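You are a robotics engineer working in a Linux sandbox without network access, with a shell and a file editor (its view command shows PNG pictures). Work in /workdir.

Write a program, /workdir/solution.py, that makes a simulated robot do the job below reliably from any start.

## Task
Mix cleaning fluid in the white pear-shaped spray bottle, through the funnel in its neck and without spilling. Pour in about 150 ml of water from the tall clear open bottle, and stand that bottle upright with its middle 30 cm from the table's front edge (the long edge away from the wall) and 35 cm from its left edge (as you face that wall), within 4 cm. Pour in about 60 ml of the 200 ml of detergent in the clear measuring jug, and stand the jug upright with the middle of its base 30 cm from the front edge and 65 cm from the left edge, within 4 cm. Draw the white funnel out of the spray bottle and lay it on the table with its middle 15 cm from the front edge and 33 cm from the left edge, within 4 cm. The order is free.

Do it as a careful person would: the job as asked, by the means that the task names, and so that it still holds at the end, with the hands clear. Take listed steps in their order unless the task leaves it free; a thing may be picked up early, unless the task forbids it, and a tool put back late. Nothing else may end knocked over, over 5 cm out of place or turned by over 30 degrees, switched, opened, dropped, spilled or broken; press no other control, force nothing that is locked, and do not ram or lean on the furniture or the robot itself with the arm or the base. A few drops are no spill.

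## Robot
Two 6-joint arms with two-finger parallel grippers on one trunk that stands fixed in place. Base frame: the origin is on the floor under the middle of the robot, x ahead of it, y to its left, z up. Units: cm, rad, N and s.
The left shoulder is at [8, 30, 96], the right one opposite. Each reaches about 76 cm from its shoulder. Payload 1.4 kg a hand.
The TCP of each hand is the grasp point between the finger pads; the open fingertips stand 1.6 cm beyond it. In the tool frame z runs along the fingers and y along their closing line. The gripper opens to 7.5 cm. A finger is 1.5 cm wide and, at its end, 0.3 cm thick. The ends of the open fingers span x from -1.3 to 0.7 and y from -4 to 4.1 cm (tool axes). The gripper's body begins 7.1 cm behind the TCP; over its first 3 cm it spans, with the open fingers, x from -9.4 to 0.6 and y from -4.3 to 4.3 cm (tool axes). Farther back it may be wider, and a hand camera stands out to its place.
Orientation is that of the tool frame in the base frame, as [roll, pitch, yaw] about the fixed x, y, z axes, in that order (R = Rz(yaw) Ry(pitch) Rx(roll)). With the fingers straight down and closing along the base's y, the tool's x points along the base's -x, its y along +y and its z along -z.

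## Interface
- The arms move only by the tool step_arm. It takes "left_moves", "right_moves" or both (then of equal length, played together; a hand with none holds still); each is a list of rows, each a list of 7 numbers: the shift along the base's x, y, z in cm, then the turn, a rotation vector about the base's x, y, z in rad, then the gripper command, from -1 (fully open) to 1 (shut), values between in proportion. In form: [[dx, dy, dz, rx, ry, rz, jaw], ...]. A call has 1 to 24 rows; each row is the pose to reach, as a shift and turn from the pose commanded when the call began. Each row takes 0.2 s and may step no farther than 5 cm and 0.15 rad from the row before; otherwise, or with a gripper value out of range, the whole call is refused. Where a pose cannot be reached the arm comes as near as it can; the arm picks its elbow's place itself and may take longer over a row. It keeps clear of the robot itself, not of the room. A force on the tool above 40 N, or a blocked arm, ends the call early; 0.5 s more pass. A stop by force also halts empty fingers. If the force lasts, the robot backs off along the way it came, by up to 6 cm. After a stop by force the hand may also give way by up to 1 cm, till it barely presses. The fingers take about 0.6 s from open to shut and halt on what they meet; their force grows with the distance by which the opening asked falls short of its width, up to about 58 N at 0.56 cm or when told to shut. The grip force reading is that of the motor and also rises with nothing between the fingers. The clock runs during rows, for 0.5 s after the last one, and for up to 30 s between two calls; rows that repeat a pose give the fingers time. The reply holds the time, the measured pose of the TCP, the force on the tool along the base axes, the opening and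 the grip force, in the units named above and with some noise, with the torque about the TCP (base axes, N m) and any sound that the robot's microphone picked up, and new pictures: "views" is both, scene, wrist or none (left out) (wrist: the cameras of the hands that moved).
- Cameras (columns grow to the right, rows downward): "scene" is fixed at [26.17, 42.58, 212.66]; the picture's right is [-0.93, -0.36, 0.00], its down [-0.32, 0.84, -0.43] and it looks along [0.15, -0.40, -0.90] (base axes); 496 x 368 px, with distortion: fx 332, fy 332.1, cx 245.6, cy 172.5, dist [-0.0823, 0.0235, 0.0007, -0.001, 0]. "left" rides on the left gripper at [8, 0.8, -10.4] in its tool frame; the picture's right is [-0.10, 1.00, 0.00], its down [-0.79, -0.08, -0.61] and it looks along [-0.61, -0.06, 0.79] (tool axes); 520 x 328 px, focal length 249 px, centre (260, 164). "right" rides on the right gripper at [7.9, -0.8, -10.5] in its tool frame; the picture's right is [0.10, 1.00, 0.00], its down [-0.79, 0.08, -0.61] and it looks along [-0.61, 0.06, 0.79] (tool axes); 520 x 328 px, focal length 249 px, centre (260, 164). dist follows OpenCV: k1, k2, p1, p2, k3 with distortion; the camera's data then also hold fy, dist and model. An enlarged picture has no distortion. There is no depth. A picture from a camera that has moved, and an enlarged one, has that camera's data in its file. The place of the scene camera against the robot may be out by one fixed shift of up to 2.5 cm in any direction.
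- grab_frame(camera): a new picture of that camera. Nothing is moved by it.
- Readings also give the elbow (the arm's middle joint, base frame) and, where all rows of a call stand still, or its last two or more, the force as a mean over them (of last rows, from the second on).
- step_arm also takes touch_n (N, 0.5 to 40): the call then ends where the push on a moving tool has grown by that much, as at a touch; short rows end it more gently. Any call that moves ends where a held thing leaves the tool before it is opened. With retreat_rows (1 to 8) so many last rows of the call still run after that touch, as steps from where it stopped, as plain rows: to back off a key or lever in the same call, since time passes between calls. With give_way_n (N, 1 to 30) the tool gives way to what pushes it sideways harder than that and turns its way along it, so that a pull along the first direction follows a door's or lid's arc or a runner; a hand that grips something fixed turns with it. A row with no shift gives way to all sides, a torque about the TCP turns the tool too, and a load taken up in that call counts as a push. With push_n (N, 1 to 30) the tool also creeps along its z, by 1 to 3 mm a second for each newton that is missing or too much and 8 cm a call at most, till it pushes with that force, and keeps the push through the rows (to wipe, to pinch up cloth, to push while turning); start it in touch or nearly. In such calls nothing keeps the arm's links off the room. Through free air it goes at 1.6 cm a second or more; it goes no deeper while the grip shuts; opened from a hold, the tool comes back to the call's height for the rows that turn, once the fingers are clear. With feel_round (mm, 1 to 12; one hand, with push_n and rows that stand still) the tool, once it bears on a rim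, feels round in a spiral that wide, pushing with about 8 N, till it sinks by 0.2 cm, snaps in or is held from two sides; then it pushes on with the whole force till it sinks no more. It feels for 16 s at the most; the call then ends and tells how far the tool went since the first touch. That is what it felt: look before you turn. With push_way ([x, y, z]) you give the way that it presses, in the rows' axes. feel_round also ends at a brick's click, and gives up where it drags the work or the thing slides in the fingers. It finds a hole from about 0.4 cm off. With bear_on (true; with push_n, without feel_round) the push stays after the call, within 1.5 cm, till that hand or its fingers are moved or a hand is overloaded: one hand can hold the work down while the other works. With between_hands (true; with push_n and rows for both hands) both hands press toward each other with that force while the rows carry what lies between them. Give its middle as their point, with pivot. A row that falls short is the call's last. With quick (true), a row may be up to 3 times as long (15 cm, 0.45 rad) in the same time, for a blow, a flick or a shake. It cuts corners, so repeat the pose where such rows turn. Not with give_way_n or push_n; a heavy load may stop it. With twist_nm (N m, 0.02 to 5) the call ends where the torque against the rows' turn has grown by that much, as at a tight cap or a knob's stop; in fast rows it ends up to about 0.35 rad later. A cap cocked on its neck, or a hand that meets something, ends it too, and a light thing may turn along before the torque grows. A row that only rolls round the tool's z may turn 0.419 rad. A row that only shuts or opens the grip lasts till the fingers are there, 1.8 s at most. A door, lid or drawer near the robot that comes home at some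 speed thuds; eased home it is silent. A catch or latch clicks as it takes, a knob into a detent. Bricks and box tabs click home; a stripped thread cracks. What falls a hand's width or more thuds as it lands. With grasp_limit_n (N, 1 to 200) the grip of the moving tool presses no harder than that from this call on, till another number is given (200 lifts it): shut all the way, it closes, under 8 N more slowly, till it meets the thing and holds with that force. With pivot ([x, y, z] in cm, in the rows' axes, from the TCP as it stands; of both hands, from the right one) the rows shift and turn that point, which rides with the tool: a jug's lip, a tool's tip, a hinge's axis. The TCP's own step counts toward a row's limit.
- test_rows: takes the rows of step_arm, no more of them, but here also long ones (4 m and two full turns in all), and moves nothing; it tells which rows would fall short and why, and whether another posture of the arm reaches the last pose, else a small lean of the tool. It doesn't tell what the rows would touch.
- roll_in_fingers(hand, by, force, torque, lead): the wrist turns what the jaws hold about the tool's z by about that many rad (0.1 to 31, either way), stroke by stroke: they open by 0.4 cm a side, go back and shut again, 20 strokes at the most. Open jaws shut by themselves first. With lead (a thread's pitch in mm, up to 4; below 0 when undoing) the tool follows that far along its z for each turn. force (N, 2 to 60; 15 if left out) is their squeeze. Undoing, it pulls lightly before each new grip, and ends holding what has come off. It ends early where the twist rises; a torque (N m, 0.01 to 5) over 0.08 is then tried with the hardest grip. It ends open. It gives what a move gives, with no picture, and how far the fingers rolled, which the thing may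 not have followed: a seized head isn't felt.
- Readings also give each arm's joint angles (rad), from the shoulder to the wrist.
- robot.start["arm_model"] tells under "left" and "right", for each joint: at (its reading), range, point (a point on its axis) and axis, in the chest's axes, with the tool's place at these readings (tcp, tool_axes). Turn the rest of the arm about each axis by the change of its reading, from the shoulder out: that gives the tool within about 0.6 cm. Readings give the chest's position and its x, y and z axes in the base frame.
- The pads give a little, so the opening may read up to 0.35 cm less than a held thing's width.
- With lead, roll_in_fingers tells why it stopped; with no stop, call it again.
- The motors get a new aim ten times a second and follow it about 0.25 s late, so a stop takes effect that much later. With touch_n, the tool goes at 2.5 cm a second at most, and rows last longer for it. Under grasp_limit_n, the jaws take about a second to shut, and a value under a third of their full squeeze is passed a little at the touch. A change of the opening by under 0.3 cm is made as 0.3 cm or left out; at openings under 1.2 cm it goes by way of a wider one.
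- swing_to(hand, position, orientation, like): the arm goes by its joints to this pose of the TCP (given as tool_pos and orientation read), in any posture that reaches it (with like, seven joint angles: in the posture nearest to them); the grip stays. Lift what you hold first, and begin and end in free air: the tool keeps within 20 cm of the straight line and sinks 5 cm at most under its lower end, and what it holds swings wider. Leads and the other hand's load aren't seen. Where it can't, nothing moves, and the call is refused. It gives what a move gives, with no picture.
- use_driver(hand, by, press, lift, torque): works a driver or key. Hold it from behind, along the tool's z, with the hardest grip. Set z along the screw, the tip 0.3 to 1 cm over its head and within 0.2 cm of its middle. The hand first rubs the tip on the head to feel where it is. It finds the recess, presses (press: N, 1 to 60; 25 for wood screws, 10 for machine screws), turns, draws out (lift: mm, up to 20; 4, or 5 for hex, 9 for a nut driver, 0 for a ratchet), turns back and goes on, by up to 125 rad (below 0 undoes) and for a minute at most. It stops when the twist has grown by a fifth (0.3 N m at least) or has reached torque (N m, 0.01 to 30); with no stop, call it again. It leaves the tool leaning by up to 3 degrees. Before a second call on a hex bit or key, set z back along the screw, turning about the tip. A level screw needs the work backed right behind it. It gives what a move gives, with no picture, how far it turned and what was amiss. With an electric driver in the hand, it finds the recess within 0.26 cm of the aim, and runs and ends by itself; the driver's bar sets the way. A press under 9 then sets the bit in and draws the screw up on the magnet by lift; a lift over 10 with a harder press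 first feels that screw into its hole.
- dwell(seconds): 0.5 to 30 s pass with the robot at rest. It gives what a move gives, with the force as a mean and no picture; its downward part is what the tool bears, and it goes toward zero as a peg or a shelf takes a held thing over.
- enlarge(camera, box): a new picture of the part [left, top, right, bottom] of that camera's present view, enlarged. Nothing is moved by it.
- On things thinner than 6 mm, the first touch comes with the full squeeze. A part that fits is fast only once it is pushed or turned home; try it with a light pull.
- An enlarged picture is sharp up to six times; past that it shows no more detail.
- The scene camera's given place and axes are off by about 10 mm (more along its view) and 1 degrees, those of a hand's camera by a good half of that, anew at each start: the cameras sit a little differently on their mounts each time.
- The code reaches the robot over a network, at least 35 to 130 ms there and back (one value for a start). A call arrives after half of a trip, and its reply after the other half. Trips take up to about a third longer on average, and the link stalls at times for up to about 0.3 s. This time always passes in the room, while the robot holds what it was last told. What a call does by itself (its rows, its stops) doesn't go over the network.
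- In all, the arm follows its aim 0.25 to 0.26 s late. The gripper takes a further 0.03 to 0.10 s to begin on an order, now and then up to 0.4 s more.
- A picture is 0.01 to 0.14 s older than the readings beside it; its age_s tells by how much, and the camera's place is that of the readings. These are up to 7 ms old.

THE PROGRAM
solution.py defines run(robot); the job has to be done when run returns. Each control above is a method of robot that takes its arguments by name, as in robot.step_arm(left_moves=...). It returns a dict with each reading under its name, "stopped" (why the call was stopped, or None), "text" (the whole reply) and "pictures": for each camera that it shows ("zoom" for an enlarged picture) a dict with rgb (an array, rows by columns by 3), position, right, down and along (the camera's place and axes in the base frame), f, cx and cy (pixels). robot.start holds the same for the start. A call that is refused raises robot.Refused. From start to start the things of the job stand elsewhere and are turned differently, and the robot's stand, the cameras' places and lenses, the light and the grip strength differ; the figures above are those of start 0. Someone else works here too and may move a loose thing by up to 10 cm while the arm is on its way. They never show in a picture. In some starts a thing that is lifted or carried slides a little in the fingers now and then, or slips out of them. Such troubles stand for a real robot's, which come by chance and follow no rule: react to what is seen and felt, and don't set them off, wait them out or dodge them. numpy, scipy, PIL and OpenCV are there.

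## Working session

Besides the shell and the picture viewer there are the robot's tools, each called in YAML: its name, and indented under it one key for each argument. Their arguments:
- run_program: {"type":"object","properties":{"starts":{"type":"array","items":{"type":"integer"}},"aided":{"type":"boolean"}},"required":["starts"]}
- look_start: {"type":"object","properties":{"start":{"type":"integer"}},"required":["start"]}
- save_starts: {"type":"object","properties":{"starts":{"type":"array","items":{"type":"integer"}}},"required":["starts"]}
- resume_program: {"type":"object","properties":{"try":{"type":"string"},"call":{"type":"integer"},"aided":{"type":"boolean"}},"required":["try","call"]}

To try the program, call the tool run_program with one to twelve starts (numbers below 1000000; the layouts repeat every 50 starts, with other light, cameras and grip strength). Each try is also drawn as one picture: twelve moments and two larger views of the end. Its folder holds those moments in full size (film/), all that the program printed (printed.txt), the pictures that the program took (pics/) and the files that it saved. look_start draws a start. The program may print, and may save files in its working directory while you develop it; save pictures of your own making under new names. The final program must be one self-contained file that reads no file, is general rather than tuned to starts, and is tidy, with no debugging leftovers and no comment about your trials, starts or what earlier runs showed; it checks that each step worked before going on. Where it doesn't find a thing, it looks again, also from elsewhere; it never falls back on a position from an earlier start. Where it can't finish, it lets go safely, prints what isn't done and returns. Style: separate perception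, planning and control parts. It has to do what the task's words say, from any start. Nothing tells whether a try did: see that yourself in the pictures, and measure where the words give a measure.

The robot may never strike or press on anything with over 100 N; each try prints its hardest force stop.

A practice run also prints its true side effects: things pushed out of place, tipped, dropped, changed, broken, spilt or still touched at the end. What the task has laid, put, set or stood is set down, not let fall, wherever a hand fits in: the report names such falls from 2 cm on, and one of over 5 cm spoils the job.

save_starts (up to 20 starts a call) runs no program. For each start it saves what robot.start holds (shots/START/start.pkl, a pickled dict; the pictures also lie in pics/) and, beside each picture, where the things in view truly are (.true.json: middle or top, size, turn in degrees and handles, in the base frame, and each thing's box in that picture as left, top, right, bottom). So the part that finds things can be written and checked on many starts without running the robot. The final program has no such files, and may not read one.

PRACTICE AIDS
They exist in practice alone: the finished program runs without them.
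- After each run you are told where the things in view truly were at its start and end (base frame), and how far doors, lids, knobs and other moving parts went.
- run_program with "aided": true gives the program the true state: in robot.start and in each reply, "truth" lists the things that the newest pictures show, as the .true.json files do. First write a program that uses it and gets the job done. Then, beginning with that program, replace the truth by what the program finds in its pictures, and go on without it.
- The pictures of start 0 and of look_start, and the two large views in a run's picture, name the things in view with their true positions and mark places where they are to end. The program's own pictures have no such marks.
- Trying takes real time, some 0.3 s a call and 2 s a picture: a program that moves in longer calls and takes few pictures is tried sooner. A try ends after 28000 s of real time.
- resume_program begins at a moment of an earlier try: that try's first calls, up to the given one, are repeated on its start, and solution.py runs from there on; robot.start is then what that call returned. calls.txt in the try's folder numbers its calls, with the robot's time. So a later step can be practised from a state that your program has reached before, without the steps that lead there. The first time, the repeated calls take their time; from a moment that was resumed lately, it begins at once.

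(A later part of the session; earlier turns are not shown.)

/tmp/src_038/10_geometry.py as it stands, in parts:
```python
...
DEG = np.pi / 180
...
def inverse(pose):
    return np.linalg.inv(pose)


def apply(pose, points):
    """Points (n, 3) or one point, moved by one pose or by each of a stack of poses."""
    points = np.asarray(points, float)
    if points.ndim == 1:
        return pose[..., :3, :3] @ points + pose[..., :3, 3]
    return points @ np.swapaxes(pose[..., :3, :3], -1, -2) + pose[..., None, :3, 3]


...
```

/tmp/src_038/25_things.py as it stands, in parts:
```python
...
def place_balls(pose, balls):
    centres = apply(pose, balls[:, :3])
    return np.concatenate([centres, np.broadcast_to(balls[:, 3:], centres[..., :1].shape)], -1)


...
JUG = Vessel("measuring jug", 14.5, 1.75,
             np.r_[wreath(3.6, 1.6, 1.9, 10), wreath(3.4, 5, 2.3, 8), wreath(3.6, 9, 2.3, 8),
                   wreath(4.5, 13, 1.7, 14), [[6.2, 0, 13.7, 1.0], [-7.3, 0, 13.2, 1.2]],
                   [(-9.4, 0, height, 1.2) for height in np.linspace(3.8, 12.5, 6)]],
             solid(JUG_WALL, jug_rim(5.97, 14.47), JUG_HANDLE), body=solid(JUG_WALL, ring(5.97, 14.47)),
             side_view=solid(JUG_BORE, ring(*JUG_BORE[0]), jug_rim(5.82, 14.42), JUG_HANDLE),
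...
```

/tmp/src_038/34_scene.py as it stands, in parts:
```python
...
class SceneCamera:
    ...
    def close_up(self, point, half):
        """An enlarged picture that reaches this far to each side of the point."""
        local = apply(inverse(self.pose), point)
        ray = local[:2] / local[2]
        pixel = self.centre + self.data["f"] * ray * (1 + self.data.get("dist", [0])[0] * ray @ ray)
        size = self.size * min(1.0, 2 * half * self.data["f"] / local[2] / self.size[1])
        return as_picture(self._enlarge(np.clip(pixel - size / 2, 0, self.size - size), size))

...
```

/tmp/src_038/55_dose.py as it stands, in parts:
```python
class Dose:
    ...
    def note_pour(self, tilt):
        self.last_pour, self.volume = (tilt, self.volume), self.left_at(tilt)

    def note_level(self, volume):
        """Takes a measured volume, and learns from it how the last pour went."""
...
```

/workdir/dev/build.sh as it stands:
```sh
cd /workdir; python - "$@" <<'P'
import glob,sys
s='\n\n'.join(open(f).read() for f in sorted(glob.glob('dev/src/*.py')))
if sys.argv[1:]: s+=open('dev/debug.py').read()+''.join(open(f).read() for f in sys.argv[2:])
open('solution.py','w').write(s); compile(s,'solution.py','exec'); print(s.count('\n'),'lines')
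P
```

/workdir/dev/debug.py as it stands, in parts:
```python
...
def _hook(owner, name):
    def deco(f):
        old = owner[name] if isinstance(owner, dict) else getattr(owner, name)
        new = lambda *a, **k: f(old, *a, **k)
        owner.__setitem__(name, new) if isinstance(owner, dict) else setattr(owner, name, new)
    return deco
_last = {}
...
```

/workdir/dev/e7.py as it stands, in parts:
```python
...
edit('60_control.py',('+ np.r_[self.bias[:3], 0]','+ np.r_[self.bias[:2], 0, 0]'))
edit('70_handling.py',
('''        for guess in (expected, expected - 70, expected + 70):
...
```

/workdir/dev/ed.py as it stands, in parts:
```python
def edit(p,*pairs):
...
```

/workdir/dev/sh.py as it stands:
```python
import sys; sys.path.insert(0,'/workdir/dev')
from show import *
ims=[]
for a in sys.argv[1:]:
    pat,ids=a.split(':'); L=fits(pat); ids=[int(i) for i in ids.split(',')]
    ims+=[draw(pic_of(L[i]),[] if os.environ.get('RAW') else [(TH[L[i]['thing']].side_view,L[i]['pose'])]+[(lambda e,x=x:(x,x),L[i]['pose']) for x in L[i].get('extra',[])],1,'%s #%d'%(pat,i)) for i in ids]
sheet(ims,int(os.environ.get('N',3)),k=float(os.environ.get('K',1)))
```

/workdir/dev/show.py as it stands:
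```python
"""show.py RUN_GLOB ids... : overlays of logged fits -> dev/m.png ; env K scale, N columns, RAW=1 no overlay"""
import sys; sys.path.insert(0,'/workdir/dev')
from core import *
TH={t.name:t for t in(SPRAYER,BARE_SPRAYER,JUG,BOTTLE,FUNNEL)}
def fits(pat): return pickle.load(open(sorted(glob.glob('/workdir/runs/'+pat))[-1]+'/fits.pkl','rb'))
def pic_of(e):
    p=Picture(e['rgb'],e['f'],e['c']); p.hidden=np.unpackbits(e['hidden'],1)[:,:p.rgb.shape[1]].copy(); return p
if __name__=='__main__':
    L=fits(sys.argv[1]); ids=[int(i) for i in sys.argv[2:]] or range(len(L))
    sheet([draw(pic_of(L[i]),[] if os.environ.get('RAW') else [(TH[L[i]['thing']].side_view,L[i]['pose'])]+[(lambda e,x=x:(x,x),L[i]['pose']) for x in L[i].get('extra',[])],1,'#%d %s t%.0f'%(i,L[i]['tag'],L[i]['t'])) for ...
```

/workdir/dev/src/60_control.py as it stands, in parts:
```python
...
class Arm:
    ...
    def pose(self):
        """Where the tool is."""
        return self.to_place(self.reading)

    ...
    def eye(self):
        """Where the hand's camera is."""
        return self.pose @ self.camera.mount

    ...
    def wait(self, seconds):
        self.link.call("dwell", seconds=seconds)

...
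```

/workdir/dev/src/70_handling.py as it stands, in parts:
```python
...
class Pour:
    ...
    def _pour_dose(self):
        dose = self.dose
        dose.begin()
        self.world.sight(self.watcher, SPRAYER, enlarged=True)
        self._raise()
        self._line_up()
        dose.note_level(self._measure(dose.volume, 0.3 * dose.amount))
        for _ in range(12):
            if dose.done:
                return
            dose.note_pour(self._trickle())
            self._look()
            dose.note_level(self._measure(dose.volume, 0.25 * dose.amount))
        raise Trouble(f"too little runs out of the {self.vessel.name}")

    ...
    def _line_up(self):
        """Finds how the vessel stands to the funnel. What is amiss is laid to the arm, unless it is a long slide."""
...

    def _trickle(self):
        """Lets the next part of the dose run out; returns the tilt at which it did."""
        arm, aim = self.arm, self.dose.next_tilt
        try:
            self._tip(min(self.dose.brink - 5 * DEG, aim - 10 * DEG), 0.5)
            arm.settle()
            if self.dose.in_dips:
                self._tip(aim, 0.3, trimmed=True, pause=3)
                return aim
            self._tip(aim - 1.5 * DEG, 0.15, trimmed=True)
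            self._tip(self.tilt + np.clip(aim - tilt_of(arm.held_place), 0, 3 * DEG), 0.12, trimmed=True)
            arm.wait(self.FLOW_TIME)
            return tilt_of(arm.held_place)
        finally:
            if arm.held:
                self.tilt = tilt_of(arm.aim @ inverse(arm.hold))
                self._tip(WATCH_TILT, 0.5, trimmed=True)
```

```bash
cd /workdir/dev; cp -r src /tmp/src_042; python - <<'E'
from ed import edit
edit('70_handling.py',
('''        self._line_up()
        dose.note_level(''','''        self._line_up()
        if self.vessel is JUG:      # dry runs, so that the first level is read in the same pose as the later ones
            for look in (self._line_up, self._look):
                self._trickle(dose.brink - 12 * DEG)
                look()
        dose.note_level('''),
('dose.note_pour(self._trickle())','dose.note_pour(self._trickle(dose.next_tilt))'),
('''    def _trickle(self):
        """Lets the next part of the dose run out; returns the tilt at which it did."""
        arm, aim = self.arm, self.dose.next_tilt
''','''    def _trickle(self, aim):
        """Lets run out what will at about this tilt; returns the tilt at which it did."""
        arm = self.arm
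'''))
E
cd ..; a=""; for s in 169 181 151 160 166 182; do a="$a 042_start$s:$(grep 'sight right J' runs/042_start$s/debug.txt | tail -1 | awk '{print substr($5,2)}')"; done; RAW=1 N=3 python dev/sh.py $a; cat dev/src/36_handcam.py | sed -n 20,58p
```

```text
    def _take(self, box=None):
        if box is None:
            return as_picture(self.link.call("grab_frame", camera=self.side)["pictures"][self.side])
        return as_picture(self.link.call("enlarge", camera=self.side, box=box)["pictures"]["zoom"])

    def calibrate(self):
        """Fits the mount to the open fingers, seen against something light; tells whether that worked."""
        given = self.mount
        values, quality = fit(self._take(), finger_outline(self.side),
                              lambda step: inverse(nudge(step, given[:3, 3]) @ given), [0.6] * 3 + [0.4 * DEG] * 3)
        if quality > 0.6:
            self.mount = nudge(values, given[:3, 3]) @ given
        return quality > 0.6

    def _mask(self, picture, opening):
        for corners in gripper_blocks(opening):
            picture.hide(apply(inverse(self.mount), corners), int(4 * picture.focal / self.data["f"]))
        return picture

    def covers(self, points):
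        """Which points, given in the tool's frame, would be in view past the open fingers."""
        picture = self._mask(as_picture(self.data), FULL_OPENING)
        return picture.shows(picture.project(apply(inverse(self.mount), points)))

    def look(self, opening, box=None):
        """A picture, or an enlarged part of one, with the gripper left out."""
        self.latest = self._mask(self._take(box), opening)
        return self.latest

    def close_up(self, opening, balls):
        """An enlarged picture of balls given in the camera's frame."""
        size = np.array(self.data["rgb"].shape[1::-1])
        reaches = 1.3 * balls[:, 3:] + 0.8
        corners = np.r_[balls[:, :2] - reaches, balls[:, :2] + reaches]
        pixels = [self.data["cx"], self.data["cy"]] + self.data["f"] * corners / np.tile(balls[:, 2:3], (2, 1))
        part = size * min(1.0, (np.ptp(pixels, axis=0) / size).max())
        corner = np.clip((pixels.min(0) + pixels.max(0) - part) / 2, 0, size - part)
        return self.look(opening, [int(value) for value in np.r_[corner, corner + part]])
```

View /workdir/dev/m.png

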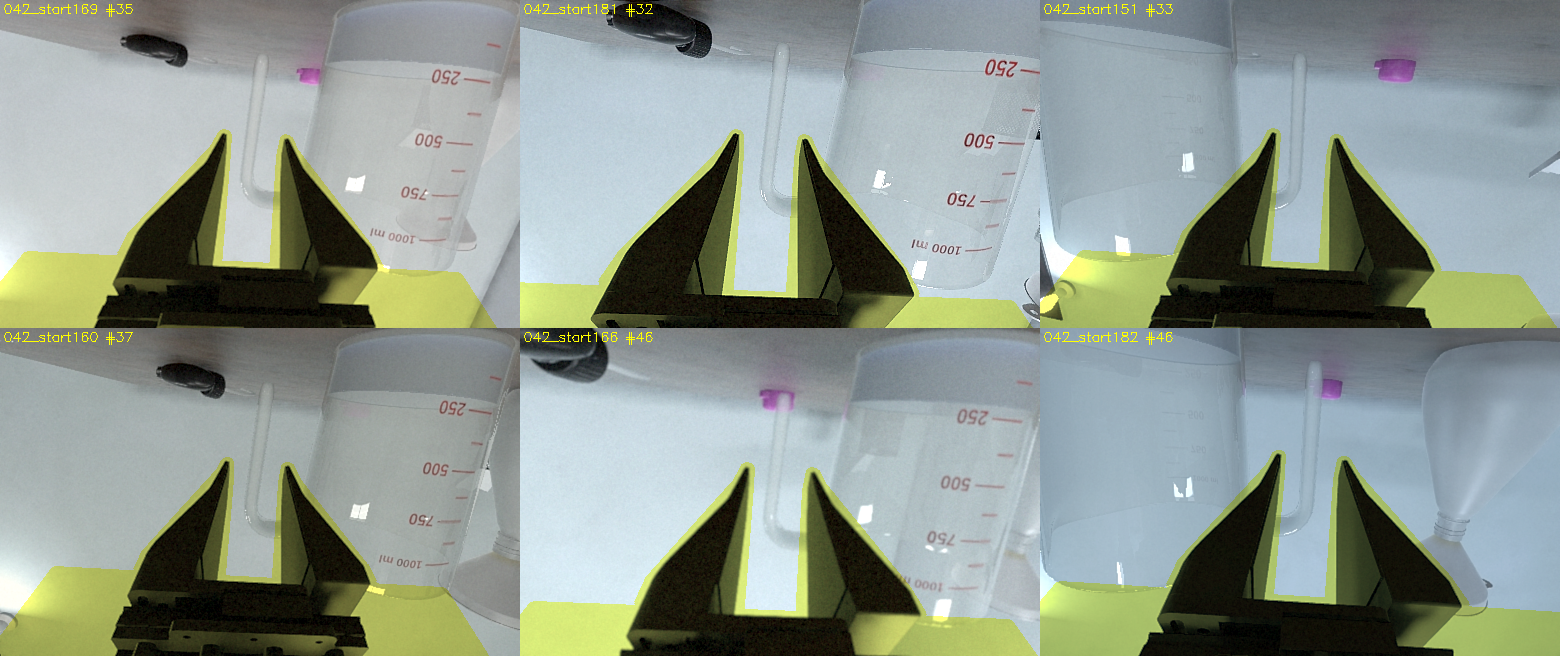

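```bash
cd /workdir/dev; cat > x_scale.py <<'E'

def _scale(hands, arm, tag):
    place = hands.world.places[JUG]; side = np.sign(apply(inverse(place), arm.eye[:3, 3])[1])
    p = arm.camera.close_up(arm.opening, place_balls(inverse(arm.eye) @ place, np.array([[0, 5.2 * side, 3.0, 1.2]])))
    _last["ns"] = _last.get("ns", 0) + 1
    cv2.imwrite("scale_%d_%s.png" % (_last["ns"], tag), p.rgb.astype("u1")[..., ::-1])
@_hook(Hands, "_home_in")
def _(old, self, arm, thing, pose, within):
    old(self, arm, thing, pose, within)
    if thing is JUG and within < 0.5 and pose[2, 3] < 10: _scale(self, arm, "before")
@_hook(Hands, "set_down")
def _(old, self, arm, place):
    t = arm.held; old(self, arm, place)
    if t is JUG and arm.grip.way[-1][2, 3] < 10: arm.wait(1.0); _scale(self, arm, "after")
E
cat > x_jugonly.py <<'E'

@_hook(Job, "due")
def _(old, self): return [t for t in old(self) if t is JUG]
@_hook(Job, "check_place")
def _(old, self, thing): return thing is JUG and old(self, thing)
E
bash build.sh dev dev/x_jugonly.py dev/x_scale.py
```

```text
2413 lines
```

run_program:
  starts: [169,78,35,179,126,105,181,160]
  aided: true

```text
start 169: the program ran to its end; ended at 153 s after 135 calls; force stops 0; side effects: none; picture: runs/043_start169/film.png
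truly, at the start (base frame, cm): water bottle middle [55.0, 14.0, 103.4], turned -90.0 degrees; spray bottle middle [55.0, -0.5, 100.2], turned -91.0 degrees; brown table top [74.5, -15.0, 92.0], turned -90.0 degrees; measuring jug middle [43.1, -21.3, 99.2], turned -83.0 degrees; funnel middle [55.0, 0.4, 109.4], turned -91.0 degrees; spray head middle [65.3, -42.0, 93.5], turned to -0.0 degrees (shut 0.0, open 360.0)
truly, at the end (base frame, cm): water bottle middle [55.0, 14.0, 103.4], turned -90.0 degrees; spray bottle middle [55.0, -0.5, 100.2], turned -91.0 degrees; brown table top [74.5, -15.0, 92.0], turned -90.0 degrees; measuring jug middle [64.7, -21.3, 99.2], turned -78.0 degrees; funnel middle [55.0, 0.4, 109.4], turned -91.0 degrees; spray head middle [65.3, -42.0, 93.5], turned to -0.0 degrees (shut 0.0, open 360.0); spray head collar middle [68.1, -39.6, 93.8], turned 130.0 degrees; spray nozzle middle [67.7, -46.2, 93.0], turned to 90.0 degrees (shut 0.0, open 180.0)
truly, parts that move: spray head turns from 0 (shut) to 360 (open) degrees: -0 at the start, -0 to -0 on the way, -0 at the end; spray head trigger turns from 0 (shut) to 20 (open) degrees: -0 at the start, -0 to -0 on the way, -0 at the end; spray nozzle turns from 0 (shut) to 180 (open) degrees: 90 at the start, 90 to 90 on the way, 90 at the end
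Poured about 0 ml of water.
Poured about 58 ml of detergent.
Not done: pouring the water, putting the water bottle in its place, putting the funnel in its place.

start 78: the program ran to its end; ended at 176 s after 165 calls; force stops 0; side effects: none; picture: runs/043_start78/film.png
truly, at the start (base frame, cm): water bottle middle [53.5, 12.5, 103.4], turned 50.0 degrees; spray bottle middle [55.0, -4.0, 100.2], turned -90.0 degrees; brown table top [74.5, -15.0, 92.0], turned -90.0 degrees; measuring jug middle [45.5, -30.6, 99.2], turned -175.0 degrees; funnel middle [55.0, -3.1, 109.4], turned -90.0 degrees; spray head middle [65.3, -42.0, 93.5], turned to -0.0 degrees (shut 0.0, open 360.0)
truly, at the end (base frame, cm): water bottle middle [53.5, 12.5, 103.4], turned 50.0 degrees; spray bottle middle [55.0, -4.0, 100.2], turned -90.0 degrees; brown table top [74.5, -15.0, 92.0], turned -90.0 degrees; measuring jug middle [65.3, -21.3, 99.2], turned -47.0 degrees; funnel middle [55.0, -3.1, 109.4], turned -90.0 degrees; spray head middle [65.3, -42.0, 93.5], turned to -0.0 degrees (shut 0.0, open 360.0); spray head collar middle [68.1, -39.6, 93.8], turned 130.0 degrees
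truly, parts that move: spray head turns from 0 (shut) to 360 (open) degrees: -0 at the start, -0 to -0 on the way, -0 at the end; spray head trigger turns from 0 (shut) to 20 (open) degrees: -0 at the start, -0 to -0 on the way, -0 at the end
Poured about 0 ml of water.
Poured about 62 ml of detergent.
Not done: pouring the water, putting the water bottle in its place, putting the funnel in its place.

start 35: the program ran to its end; ended at 182 s after 176 calls; force stops 0; side effects: none; picture: runs/043_start35/film.png
truly, at the start (base frame, cm): water bottle middle [57.2, 21.0, 103.4], turned -33.0 degrees; spray bottle middle [58.4, -1.5, 100.2], turned 176.0 degrees; brown table top [74.5, -15.0, 92.0], turned -90.0 degrees; measuring jug middle [48.3, -24.5, 99.2], turned 173.0 degrees; funnel middle [59.3, -1.6, 109.4], turned 176.0 degrees; spray head middle [65.3, -42.0, 93.5], turned to -0.0 degrees (shut 0.0, open 360.0); spray nozzle middle [67.7, -46.2, 93.0], turned to 90.0 degrees (shut 0.0, open 180.0)
truly, at the end (base frame, cm): water bottle middle [57.2, 21.0, 103.4], turned -33.0 degrees; spray bottle middle [58.4, -1.5, 100.2], turned 176.0 degrees; brown table top [74.5, -15.0, 92.0], turned -90.0 degrees; measuring jug middle [64.6, -22.3, 99.2], turned -72.0 degrees; funnel middle [59.3, -1.6, 109.4], turned 176.0 degrees; spray head middle [65.3, -42.0, 93.5], turned to -0.0 degrees (shut 0.0, open 360.0); spray head collar middle [68.1, -39.6, 93.8], turned 130.0 degrees; spray nozzle middle [67.7, -46.2, 93.0], turned to 90.0 degrees (shut 0.0, open 180.0); spray head trigger middle [69.6, -43.3, 93.4], turned to -0.0 degrees (shut 0.0, open 20.0)
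truly, parts that move: spray head turns from 0 (shut) to 360 (open) degrees: -0 at the start, -0 to -0 on the way, -0 at the end; spray nozzle turns from 0 (shut) to 180 (open) degrees: 90 at the start, 90 to 90 on the way, 90 at the end; spray head trigger turns from 0 (shut) to 20 (open) degrees: -0 at the start, -0 to -0 on the way, -0 at the end
Poured about 0 ml of water.
Poured about 59 ml of detergent.
Not done: pouring the water, putting the water bottle in its place, putting the funnel in its place.

start 179: the program ran to its end; ended at 148 s after 128 calls; force stops 0; side effects: none; picture: runs/043_start179/film.png
truly, at the start (base frame, cm): water bottle middle [51.6, 19.3, 103.4], turned -143.0 degrees; spray bottle middle [50.0, 1.0, 100.2], turned -90.0 degrees; brown table top [69.5, -10.0, 92.0], turned -90.0 degrees; measuring jug middle [42.7, -15.0, 99.2], turned 174.0 degrees; funnel middle [50.0, 1.9, 109.4], turned -90.0 degrees; spray head middle [60.3, -37.0, 93.5], turned to -0.0 degrees (shut 0.0, open 360.0); spray head collar middle [63.1, -34.6, 93.8], turned 130.0 degrees; spray head trigger middle [64.6, -38.3, 93.4], turned to -0.0 degrees (shut 0.0, open 20.0)
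truly, at the end (base frame, cm): water bottle middle [51.6, 19.3, 103.4], turned -143.0 degrees; spray bottle middle [50.0, 1.0, 100.2], turned -90.0 degrees; brown table top [69.5, -10.0, 92.0], turned -90.0 degrees; measuring jug middle [58.3, -13.6, 99.2], turned 150.0 degrees; funnel middle [50.0, 1.9, 109.4], turned -90.0 degrees; spray head middle [60.3, -37.0, 93.5], turned to -0.0 degrees (shut 0.0, open 360.0); spray head collar middle [63.1, -34.6, 93.8], turned 130.0 degrees; spray nozzle middle [62.7, -41.2, 93.0], turned to 90.0 degrees (shut 0.0, open 180.0); spray head trigger middle [64.6, -38.3, 93.4], turned to -0.0 degrees (shut 0.0, open 20.0); dip tube middle [69.3, -30.0, 94.0], turned to 0.0 degrees (shut 0.0, open 60.0)
truly, parts that move: spray head turns from 0 (shut) to 360 (open) degrees: -0 at the start, -0 to -0 on the way, -0 at the end; spray head trigger turns from 0 (shut) to 20 (open) degrees: -0 at the start, -0 to -0 on the way, -0 at the end; spray nozzle turns from 0 (shut) to 180 (open) degrees: 90 at the start, 90 to 90 on the way, 90 at the end; dip tube turns from 0 (shut) to 60 (open) degrees: -0 at the start, -0 to -0 on the way, 0 at the end
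Poured about 0 ml of water.
Poured about 60 ml of detergent.
Not done: pouring the water, putting the water bottle in its place, putting the funnel in its place.

start 126: the program ran to its end; ended at 175 s after 158 calls; force stops 0; side effects: none; picture: runs/043_start126/film.png
truly, at the start (base frame, cm): water bottle middle [47.1, 20.6, 103.4], turned -94.0 degrees; spray bottle middle [49.2, -6.2, 100.2], turned 90.0 degrees; brown table top [69.5, -20.0, 92.0], turned -90.0 degrees; measuring jug middle [43.4, -28.4, 99.2], turned -173.0 degrees; funnel middle [49.2, -7.1, 109.4], turned 90.0 degrees; spray head middle [60.3, -47.0, 93.5], turned to -0.0 degrees (shut 0.0, open 360.0); spray head collar middle [63.1, -44.6, 93.8], turned 130.0 degrees; spray nozzle middle [62.7, -51.2, 93.0], turned to 90.0 degrees (shut 0.0, open 180.0); spray head trigger middle [64.6, -48.3, 93.4], turned to -0.0 degrees (shut 0.0, open 20.0)
truly, at the end (base frame, cm): water bottle middle [47.1, 20.6, 103.4], turned -94.0 degrees; spray bottle middle [49.2, -6.2, 100.2], turned 90.0 degrees; brown table top [69.5, -20.0, 92.0], turned -90.0 degrees; measuring jug middle [60.6, -26.3, 99.2], turned -76.0 degrees; funnel middle [49.2, -7.1, 109.4], turned 90.0 degrees; spray head middle [60.3, -47.0, 93.5], turned to -0.0 degrees (shut 0.0, open 360.0); spray head collar middle [63.1, -44.6, 93.8], turned 130.0 degrees; spray nozzle middle [62.7, -51.2, 93.0], turned to 90.0 degrees (shut 0.0, open 180.0); dip tube middle [65.7, -42.5, 94.0], turned to -0.0 degrees (shut 0.0, open 60.0); spray head trigger middle [64.6, -48.3, 93.4], turned to -0.0 degrees (shut 0.0, open 20.0)
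truly, parts that move: spray head turns from 0 (shut) to 360 (open) degrees: -0 at the start, -0 to -0 on the way, -0 at the end; spray nozzle turns from 0 (shut) to 180 (open) degrees: 90 at the start, 90 to 90 on the way, 90 at the end; spray head trigger turns from 0 (shut) to 20 (open) degrees: -0 at the start, -0 to -0 on the way, -0 at the end; dip tube turns from 0 (shut) to 60 (open) degrees: -0 at the start, -0 to -0 on the way, -0 at the end; dip tube turns from 0 (shut) to 60 (open) degrees: -0.4 at the start, -0.4 to -0.4 on the way, -0.4 at the end; dip tube turns from 0 (shut) to 60 (open) degrees: -0 at the start, -0 to -0 on the way, -0 at the end
Poured about 0 ml of water.
Poured about 57 ml of detergent.
Not done: pouring the water, putting the water bottle in its place, putting the funnel in its place.

start 105: the program ran to its end; ended at 172 s after 163 calls; force stops 0; side effects: none; picture: runs/043_start105/film.png
truly, at the start (base frame, cm): water bottle middle [47.1, 12.0, 103.4], turned 110.0 degrees; spray bottle middle [45.5, -2.4, 100.2], turned -10.0 degrees; brown table top [69.5, -15.0, 92.0], turned -90.0 degrees; measuring jug middle [51.9, -22.2, 99.2], turned 8.0 degrees; funnel middle [44.6, -2.2, 109.4], turned -10.0 degrees; spray head middle [60.3, -42.0, 93.5], turned to -0.0 degrees (shut 0.0, open 360.0); spray nozzle middle [62.7, -46.2, 93.0], turned to 90.0 degrees (shut 0.0, open 180.0); spray head collar middle [63.1, -39.6, 93.8], turned 130.0 degrees; spray head trigger middle [64.6, -43.3, 93.4], turned to -0.0 degrees (shut 0.0, open 20.0)
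truly, at the end (base frame, cm): water bottle middle [47.1, 12.0, 103.4], turned 110.0 degrees; spray bottle middle [45.5, -2.4, 100.2], turned -10.0 degrees; brown table top [69.5, -15.0, 92.0], turned -90.0 degrees; measuring jug middle [60.0, -21.7, 99.2], turned -75.0 degrees; funnel middle [44.6, -2.2, 109.4], turned -10.0 degrees; spray head middle [60.3, -42.0, 93.5], turned to -0.0 degrees (shut 0.0, open 360.0); spray head collar middle [63.1, -39.6, 93.8], turned 130.0 degrees; spray nozzle middle [62.7, -46.2, 93.0], turned to 90.0 degrees (shut 0.0, open 180.0); spray head trigger middle [64.6, -43.3, 93.4], turned to -0.0 degrees (shut 0.0, open 20.0)
truly, parts that move: spray head turns from 0 (shut) to 360 (open) degrees: -0 at the start, -0 to -0 on the way, -0 at the end; spray nozzle turns from 0 (shut) to 180 (open) degrees: 90 at the start, 90 to 90 on the way, 90 at the end; spray head trigger turns from 0 (shut) to 20 (open) degrees: -0 at the start, -0 to -0 on the way, -0 at the end; dip tube turns from 0 (shut) to 60 (open) degrees: -0 at the start, -0 to -0 on the way, -0 at the end; dip tube turns from 0 (shut) to 60 (open) degrees: -0.4 at the start, -0.4 to -0.4 on the way, -0.4 at the end
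Trying again, as the scene camera does not show the measuring jug where it was.
Poured about 0 ml of water.
Poured about 59 ml of detergent.
Not done: pouring the water, putting the water bottle in its place, putting the funnel in its place.

start 181: the program ran to its end; ended at 120 s after 110 calls; force stops 0; side effects: none; picture: runs/043_start181/film.png
truly, at the start (base frame, cm): water bottle middle [50.9, 18.9, 103.4], turned 62.0 degrees; spray bottle middle [53.1, -2.1, 100.2], turned 97.0 degrees; brown table top [74.5, -15.0, 92.0], turned -90.0 degrees; measuring jug middle [55.1, -24.2, 99.2], turned -86.0 degrees; funnel middle [53.2, -3.0, 109.4], turned 97.0 degrees; spray head middle [65.3, -42.0, 93.5], turned to -0.0 degrees (shut 0.0, open 360.0)
truly, at the end (base frame, cm): water bottle middle [50.9, 18.9, 103.4], turned 62.0 degrees; spray bottle middle [53.1, -2.1, 100.2], turned 97.0 degrees; brown table top [74.5, -15.0, 92.0], turned -90.0 degrees; measuring jug middle [65.2, -22.0, 99.2], turned -76.0 degrees; funnel middle [53.2, -3.0, 109.4], turned 97.0 degrees; spray head middle [65.3, -42.0, 93.5], turned to -0.0 degrees (shut 0.0, open 360.0); spray head collar middle [68.1, -39.6, 93.8], turned 130.0 degrees; spray nozzle middle [67.7, -46.2, 93.0], turned to 90.0 degrees (shut 0.0, open 180.0)
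truly, parts that move: spray head turns from 0 (shut) to 360 (open) degrees: -0 at the start, -0 to -0 on the way, -0 at the end; spray nozzle turns from 0 (shut) to 180 (open) degrees: 90 at the start, 90 to 90 on the way, 90 at the end; spray head trigger turns from 0 (shut) to 20 (open) degrees: -0 at the start, -0 to -0 on the way, -0 at the end
Poured about 0 ml of water.
Poured about 60 ml of detergent.
Not done: pouring the water, putting the water bottle in its place, putting the funnel in its place.

start 160: the program ran to its end; ended at 188 s after 174 calls; force stops 0; side effects: none; picture: runs/043_start160/film.png
truly, at the start (base frame, cm): water bottle middle [48.4, 23.6, 103.4], turned -21.0 degrees; spray bottle middle [50.0, 1.0, 100.2], turned -90.0 degrees; brown table top [69.5, -10.0, 92.0], turned -90.0 degrees; measuring jug middle [42.9, -17.2, 99.2], turned 175.0 degrees; funnel middle [50.0, 1.9, 109.4], turned -90.0 degrees; spray head middle [60.3, -37.0, 93.5], turned to -0.0 degrees (shut 0.0, open 360.0); spray nozzle middle [62.7, -41.2, 93.0], turned to 90.0 degrees (shut 0.0, open 180.0); spray head collar middle [63.1, -34.6, 93.8], turned 130.0 degrees; spray head trigger middle [64.6, -38.3, 93.4], turned to -0.0 degrees (shut 0.0, open 20.0)
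truly, at the end (base frame, cm): water bottle middle [48.4, 23.6, 103.4], turned -21.0 degrees; spray bottle middle [50.0, 1.0, 100.2], turned -90.0 degrees; brown table top [69.5, -10.0, 92.0], turned -90.0 degrees; measuring jug middle [59.5, -17.5, 99.2], turned -74.0 degrees; funnel middle [50.0, 1.9, 109.4], turned -90.0 degrees; spray head middle [60.3, -37.0, 93.5], turned to -0.0 degrees (shut 0.0, open 360.0); spray head collar middle [63.1, -34.6, 93.8], turned 130.0 degrees; spray nozzle middle [62.7, -41.2, 93.0], turned to 90.0 degrees (shut 0.0, open 180.0); spray head trigger middle [64.6, -38.3, 93.4], turned to -0.0 degrees (shut 0.0, open 20.0); dip tube middle [65.7, -32.5, 94.0], turned to -0.0 degrees (shut 0.0, open 60.0); dip tube middle [67.4, -31.2, 94.1], turned to -0.4 degrees (shut 0.0, open 60.0)
truly, parts that move: spray head turns from 0 (shut) to 360 (open) degrees: -0 at the start, -0 to -0 on the way, -0 at the end; spray nozzle turns from 0 (shut) to 180 (open) degrees: 90 at the start, 90 to 90 on the way, 90 at the end; spray head trigger turns from 0 (shut) to 20 (open) degrees: -0 at the start, -0 to -0 on the way, -0 at the end; dip tube turns from 0 (shut) to 60 (open) degrees: -0 at the start, -0 to -0 on the way, -0 at the end; dip tube turns from 0 (shut) to 60 (open) degrees: -0 at the start, -0 to -0 on the way, -0 at the end; dip tube turns from 0 (shut) to 60 (open) degrees: -0.4 at the start, -0.4 to -0.4 on the way, -0.4 at the end
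Poured about 0 ml of water.
Poured about 60 ml of detergent.
Not done: pouring the water, putting the water bottle in its place, putting the funnel in its place.
```

```bash
cd /workdir; for d in runs/043_start*; do echo -n "$(basename $d) J: "; grep "GAUGE J" $d/debug.txt | awk '{printf "%.0f ", $5}'; echo -n " q/roll: "; grep "watch J" $d/debug.txt | tail -n +2 | sed -E 's/.*q[0-9.]+\/([0-9.]+).*in tool \[[^]]*\] \[ *[^ ]+ +([^ ]+) .*\] tilt.*/\1:\2/' | tr '\n' ' '; echo; done
cat > dev/t_scale.py <<'E'
import cv2,glob,sys,numpy as np
ims=[]
for d in sorted(glob.glob('/workdir/runs/%s_start*'%sys.argv[1])):
    F=sorted(glob.glob(d+'/scale_*'))
    for f in (F[0],F[-1]):
        im=cv2.imread(f)[::-1,::-1].copy(); im=cv2.resize(im,(390,246),interpolation=cv2.INTER_AREA)
        cv2.putText(im,d.split('_')[-1]+' '+f.split('_')[-1][:-4],(3,14),0,.5,(0,255,255),1); ims.append(im)
while len(ims)%4: ims.append(ims[0]*0)
cv2.imwrite('/workdir/dev/m.png',np.vstack([np.hstack(ims[i:i+4]) for i in range(0,len(ims),4)]))
E
python dev/t_scale.py 043
```

```text
043_start105 J: 205 184 168 152 146  q/roll: 0.74:-1.6 0.75:1.1 0.77:0.2 0.77:0.2 0.78:0. 0.76:0.1 0.75:0.1 
043_start126 J: 200 185 168 151 143  q/roll: 0.78:2.8 0.83:0.5 0.82:0.1 0.83:-0. 0.81:-0.1 0.83:0.1 0.82:0.1 
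043_start160 J: 204 188 170 154 149 145  q/roll: 0.82:1.8 0.80:-0.7 0.79:-0.1 0.80:-0.2 0.79:-0.1 0.80:-0.3 0.80:-0.5 0.79:-0.2 
043_start169 J: 193 188 171 154 146 135  q/roll: 0.84:0.1 0.82:-0. 0.81:0.3 0.78:-0.1 0.80:0.3 0.79:0.3 0.79:0.1 0.79:0.7 
043_start179 J: 198 173 157 150 138  q/roll: 0.69:1.5 0.67:-0.2 0.67:0.1 0.64:-0.1 0.64:0.1 0.65:-0. 0.66:0.2 
043_start181 J: 203 195 143  q/roll: 0.80:3.8 0.73:1.7 0.68:0.3 0.68:0.5 0.63:0.2 
043_start35 J: 206 190 172 156 147  q/roll: 0.79:-0.2 0.79:-0.2 0.79:-0.2 0.76:-0.2 0.76:-0.3 0.73:0.1 0.73:-0.3 
043_start78 J: 204 199 185 161 151 142  q/roll: 0.75:5.1 0.72:0.9 0.73:-0.1 0.68:0.7 0.72:0.6 0.72:1.3 0.71:2.1 0.69:2.7 
```

View /workdir/dev/m.png

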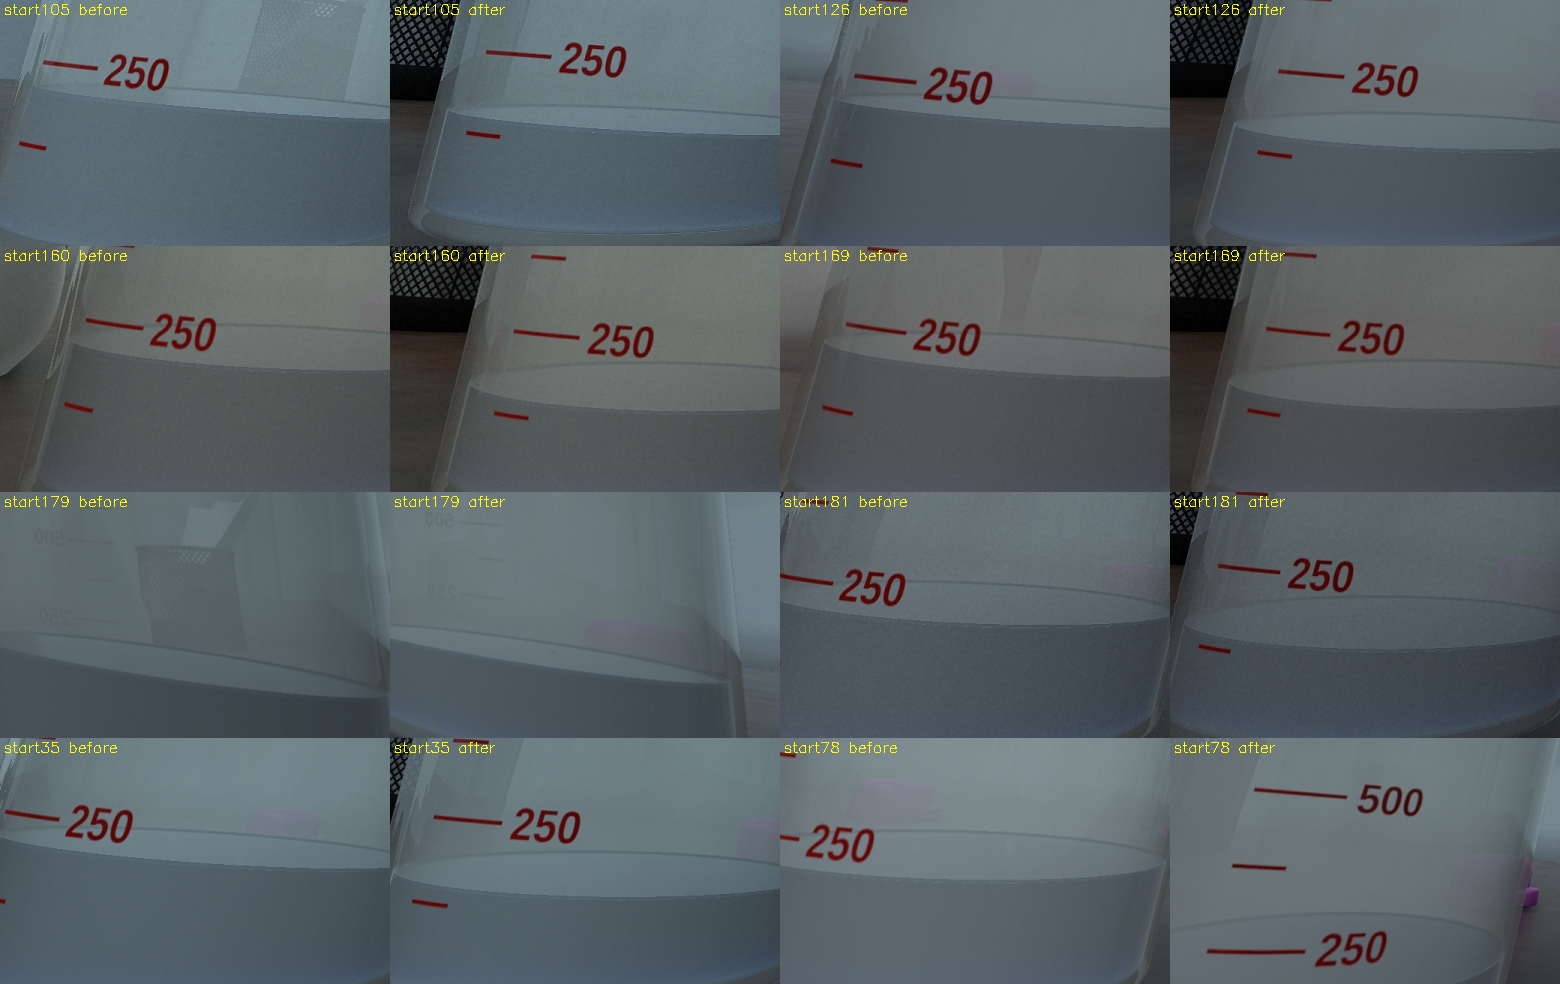

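```bash
cd /workdir; cat > dev/t_scale2.py <<'E'
import cv2,glob,sys,numpy as np
from scipy import ndimage
def level(f):
    im=cv2.imread(f)[::-1,::-1].astype('f'); red=(im[...,2]>1.6*im[...,1])&(im[...,2]>30)
    lab,n=ndimage.label(red); M=[]
    for i in range(1,n+1):
        y,x=np.nonzero(lab==i)
        if len(x)<40: continue
        w=np.linalg.eigvalsh(np.cov(x,y))**.5
        if w[1]>3.5*w[0] and w[0]<2.5: M.append((y.mean(),x.mean(),w[1],x.min()))
    M.sort(reverse=True)
    if len(M)<2 or M[0][2]>M[1][2] or M[0][3]<1: return np.nan
    a,b=np.array(M[0][:2]),np.array(M[1][:2]); t=np.linspace(0,1,251)
    g=np.mean([ndimage.map_coordinates(im[...,1],(a+t[:,None]*(b-a)+[.17*k,k]).T,order=1) for k in range(-5,6)],0)
    d=ndimage.gaussian_filter1d(g,3,order=1); d[t<.085]=0; d[t>.8]=0
    return 125+125*t[d.argmax()]
for d in sorted(glob.glob('/workdir/runs/%s_start*'%sys.argv[1])):
    F=sorted(glob.glob(d+'/scale_*')); a,b=level(F[0]),level(F[-1])
    print(d.split('_')[-1],'scale %.0f %.0f poured %.0f'%(a,b,a-b),'| program',[l.split()[2] for l in open(d+'/printed.txt') if 'ml of det' in l])
E
python dev/t_scale2.py 043; sed -n '/DOSE fill/,/poured 6/p' runs/043_start181/debug.txt | cut -c1-200; sed -n '/DOSE fill/,/poured 3/p' runs/043_start35/debug.txt | cut -c1-200; sed -n 78,96p runs/043_start181/calls.txt | cut -c1-120
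```

```text
start105 scale 210 150 poured 60 | program ['59']
start126 scale 209 153 poured 56 | program ['57']
start160 scale 210 150 poured 60 | program ['60']
start169 scale 210 150 poured 60 | program ['58']
start179 scale nan nan poured nan | program ['60']
start181 scale nan 144 poured nan | program ['60']
start35 scale nan 152 poured nan | program ['59']
start78 scale nan nan poured nan | program ['62']
 68.2 DOSE fill 203.2 c0.99
 76.3   move right [ 53.7 -13.8 130.7] az0 pitch-8 miss [ 0.8 -1.9 -1.4] [9.3 3.8 0.6] load [3.58]
 81.6 watch J #13 q0.73/0.68/0.69 in tool [ 0.  -0.1  0.1] [ 0.3  0.5 -0.2] tilt 45.0/49 err [ 1.9 -0.  -0.2]
 81.6 GAUGE J #13 195.0 c0.98 expected 185
 81.6 DOSE aimed 70.6 70.5553821490179 left 195.0 c0.98 poured 8.2 lag 0.7
 86.5   move right [ 53.5 -13.3 131. ] az0 pitch-9 miss [ 0.7 -2.1 -1.2] [9.5 3.7 0.6] load [3.5]
 91.8 watch J #15 q0.68/0.63/0.64 in tool [-0.   0.  -0.1] [ 0.8  0.2 -0.2] tilt 45.2/49 err [ 2.  -0.2 -0.2]
 91.8 GAUGE J #15 143.4 c0.96 expected 177
 91.8 DOSE aimed 72.8 72.7551897062965 left 143.4 c0.96 poured 59.8 lag -6.3
111.2 let go right [ 68.8 -32.3 101. ] az9 pitch18 miss [ 0.2 -0.   0.5] [ 0.4 -1.2 -0.1] trim [ 0.1 -0.2 -0.7] [-0.1  0.4 -0.1] [91.9, 107.0]
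112.5    sprang [ 0.  0. -0.] [-0.3  0.1 -0. ]
113.0 DOSE fill 205.7 c0.97
117.8   move right [ 57.9 -13.8 132.5] az-11 pitch-10 miss [ 0.5 -2.2 -1.6] [9.6 2.2 1.4] load [3.61]
123.1 watch J #21 q0.70/0.76/0.76 in tool [-0.1 -0.2  0. ] [-0.2 -0.2  0.4] tilt 45.3/46 err [-0.   0.2 -0.4]
123.1 GAUGE J #21 190.4 c0.98 expected 188
123.1 DOSE aimed 70.4 70.3985978396193 left 190.4 c0.98 poured 15.3 lag -0.5
128.9   move right [ 57.8 -13.5 132.7] az-11 pitch-10 miss [ 0.5 -2.  -1.5] [9.8 2.  1.1] load [3.46]
134.2 watch J #23 q0.70/0.76/0.77 in tool [-0.1 -0.1  0.1] [-0.3 -0.3  0.2] tilt 45.5/46 err [-0.1  0.2 -0.4]
134.2 GAUGE J #23 172.1 c0.97 expected 172
134.2 DOSE aimed 71.8 71.83672007310986 left 172.1 c0.97 poured 33.6 lag -0.6
78 69.8 s enlarge
79 73.0 s step_arm
80 74.0 s step_arm
81 75.2 s step_arm
82 76.3 s step_arm
83 81.6 s step_arm
84 81.8 s enlarge
85 81.9 s enlarge
86 82.1 s grab_frame
87 82.6 s grab_frame
88 83.3 s enlarge
89 86.5 s step_arm
90 91.8 s step_arm
91 91.9 s enlarge
92 92.0 s enlarge
93 92.2 s grab_frame
94 92.8 s grab_frame
95 93.3 s enlarge
96 97.7 s step_arm
```

```bash
cd /workdir/dev; sed -n '/    def move/,/    def shut/p' src/60_control.py
```

```text
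    def move(self, poses, pace=1.0, loads=None, trimmed=False, pause=0):
        """Goes straight through these poses, easing in and out, while the load changes to those given.

        With a pause of some rows, the move is kept back, so that the next one follows it without delay.
        """
        self.trim = self.trim * trimmed
        knots = np.concatenate([[self.goal], self.to_reading(np.reshape(poses, (-1, 4, 4)))])
        loads = np.r_[[self.load], np.broadcast_to(self.load if loads is None else loads, (len(knots) - 1, 4))]
        steps = np.array([difference(end, start) for start, end in zip(knots, knots[1:])])
        efforts = np.max([np.linalg.norm(steps[:, :3], axis=1) / self.ROW_SHIFT,
                          np.linalg.norm(steps[:, 3:], axis=1) / self.ROW_TURN,
                          np.abs(np.diff(loads[:, 3])) / self.ROW_WEIGHT], 0)
        times = np.r_[0, np.cumsum(efforts / pace + 1e-3)]
        calls = int(np.ceil(times[-1] / (self.ROWS - 2)))
        count = min(int(np.ceil(times[-1] / calls)) + 2, self.ROWS)
        speeds = np.tile(np.minimum(np.minimum(np.arange(count), np.arange(count)[::-1]) + 1, 3), calls)
        moments = np.minimum(np.cumsum(speeds) / speeds.sum(), 1) * times[-1]
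        for part in moments.reshape(calls, count):
            values = np.stack([np.interp(part, times, column) for column in np.c_[knots[:, :3, 3], loads].T], -1)
            goals = make_pose(values[:, :3], Slerp(times, Rotation.from_matrix(knots[:, :3, :3]))(part).as_rotvec())
            if joints_for(self.side, goals)[1].min() < -0.12:
                raise Trouble(f"the {self.side} arm does not reach that far")
            self.goal, self.load = goals[-1], values[-1, 3:]
            self.kept_back += list(self._lead(goals, values[:, 3:]))
            if not pause:
                self._send([])
        self.kept_back += self.kept_back[-1:] * pause

    def settle(self, within=0.25):
        """Makes up for what friction has left between the tool and its goal."""
        for _ in range(3):
            miss = difference(self.goal, self.reading)
            if np.linalg.norm(miss[:3]) + 5 * np.linalg.norm(miss[3:]) < within:
                return
            if np.linalg.norm(miss[:3]) > 3.5:
                raise Trouble(f"something holds the {self.side} hand back")
            self.trim = np.clip(self.trim + miss, -self.MOST_TRIM, self.MOST_TRIM)
            self._send(between(self.sent, self._lead(self.goal, self.load)))

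    def wait(self, seconds):
        self.link.call("dwell", seconds=seconds)

    def set_opening(self, opening):
        """The fingers take this opening during the next move."""
        self.jaw = 1 - 2 * opening / FULL_OPENING

    def shut(self, thing, grip, place):
```

```bash
cd /workdir; grep -n "MOST_TRIM =" dev/src/60_control.py; sed -n '/    def _lead/,/    def move/p' dev/src/60_control.py | head -30; cat > dev/t_settle.py <<'E'
import glob,re,sys,numpy as np
rows=[]
for d in sorted(sum([glob.glob('/workdir/runs/%s_start*'%r) for r in sys.argv[1:]],[])):
    calls=[(float(l.split()[1]),l.split()[3]) for l in open(d+'/calls.txt') if re.match(r'\d+ [\d.]+ s',l)]
    L=open(d+'/debug.txt').read().split('\n'); o=[]; t0=None
    for a,b in zip(L,L[1:]):
        if 'GAUGE J' in a and 'DOSE' in b:
            t=float(a.split()[0])
            if 'aimed' in b: o.append((sum(t0+.5<c<t+.05 and n=='step_arm' for c,n in calls)-2,float(b.split()[-1])))
            t0=t
    rows+=[(abs(p[0]-q[0]),q[1]-p[1]) for p,q in zip(o,o[1:])]
    if o and np.ptp([x[1] for x in o])>1.8: print(d[-12:],*['%d:%.1f'%x for x in o])
rows=np.array(rows)
for k in range(4): r=rows[rows[:,0]==k,1]; print(k,len(r),'rms %.2f max %.1f'%(np.sqrt((r**2).mean()),np.abs(r).max()) if len(r) else '')
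E
python dev/t_settle.py 033 037 038 040 042 043
```

```text
27:    MOST_TRIM = np.array([2.0] * 3 + [0.07] * 3)
    def _lead(self, readings, loads):
        """The commands for these goals, kept just inside of what the joints can do."""
        joints, _ = joints_for(self.side, nudge(self.trim, readings[..., :3, 3]) @ readings)
        joints = np.clip(joints - sag(self.side, joints, loads), *(JOINT_RANGES + [0.015, -0.015]).T)
        joints[..., 2] = np.maximum(joints[..., 2], ELBOW_KINK + 0.2)
        return skeleton(self.side, joints)[2]

    def _send(self, commands, **options):
        """Splits the commands into rows and calls that the robot accepts."""
        commands, self.kept_back = [self.sent, *self.kept_back, *commands], []
        poses = [pose for start, end in zip(commands, commands[1:]) for pose in between(start, end, 4.8, 0.14)]
        while poses:
            count = 3 if self.by_joints else self.ROWS
            part, poses = poses[:count], poses[count:]
            if not self.by_joints:
                self._step(part, **options)
            if self.by_joints:
                self._swing(part[-1])

    def _step(self, commands, **options):
        """Sends rows. Under a heavy load, a last one takes back the part of the lead that friction holds anyway.

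        An arm with much play may count as blocked by its droop alone. If nothing is in its way, it goes on by swings.
        """
        end, (joints, _), firm = commands[-1], joints_for(self.side, commands[-1]), self.firm
        sinks = np.linalg.norm(droop(self.side, joints, self.load))
        slack = min(sinks + self.friction - MOST_LEAD, 2.0)
        commands = commands + [skeleton(self.side, joints + slack * SINKING)[2]] * bool(slack > 0)
        rows = [[*map(float, difference(command, self.sent)), float(self.jaw)] for command in commands]
        reply = self.link.call("step_arm", **{self.side + "_moves": rows}, **options)
038_start124 3:-1.0 1:0.6 2:0.7 2:0.9 1:1.0
/038_start78 3:2.2 2:3.4 2:4.6 2:4.7 3:3.5 3:0.9
/042_start78 2:0.6 1:-1.4 1:0.1 2:0.7 3:1.3 3:1.2 1:1.0
043_start181 3:0.7 0:-6.3
0 76 rms 0.52 max 2.6
1 73 rms 0.50 max 2.0
2 33 rms 0.54 max 1.6
3 9 rms 2.46 max 7.0
```

```bash
cd /workdir; grep -E "stance|sight left|watch J" runs/043_start181/debug.txt | cut -c1-150; N=3 python dev/sh.py 043_start181:11,13,15; cp dev/m.png /tmp/a.png; RAW=1 N=3 python dev/sh.py 043_start181:11,13,15; python -c "
import cv2,numpy as np
cv2.imwrite('dev/m.png',np.vstack([cv2.imread('/tmp/a.png'),cv2.imread('dev/m.png')]))"
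```

```text
 37.9 stance [112. -12.] eye [ 19. -11. 114.]
 42.8 sight left S #4 q0.83/0.85/0.19 surprise 2.52 bias [ 3.5 -2.8 -1.3] [ 6.2  0.9 -1.1]
 42.8 watch J #5 q0.70/0.69/0.57 in tool [ 0.1  0.4 -0.1] [ 0.3  1.9 -1.8] tilt 0.1/2 err [-0.2  0.2  0.1]
 48.4 watch J #7 q0.79/0.80/0.63 in tool [-0.1  0.2  1.8] [-4.6  3.8 -1.1] tilt 44.8/46 err [0.1 0.  0.1]
 59.1 watch J #9 q0.80/0.73/0.60 in tool [-0.  -0.2  0.6] [0.4 1.7 0.8] tilt 45.3/48 err [ 1.3 -0.1 -0.4]
 68.2 watch J #11 q0.71/0.68/0.68 in tool [ 0.  -0.1  0. ] [ 0.5  0.3 -0.1] tilt 45.4/50 err [ 2.  -0.2 -0.2]
 81.6 watch J #13 q0.73/0.68/0.69 in tool [ 0.  -0.1  0.1] [ 0.3  0.5 -0.2] tilt 45.0/49 err [ 1.9 -0.  -0.2]
 91.8 watch J #15 q0.68/0.63/0.64 in tool [-0.   0.  -0.1] [ 0.8  0.2 -0.2] tilt 45.2/49 err [ 2.  -0.2 -0.2]
```

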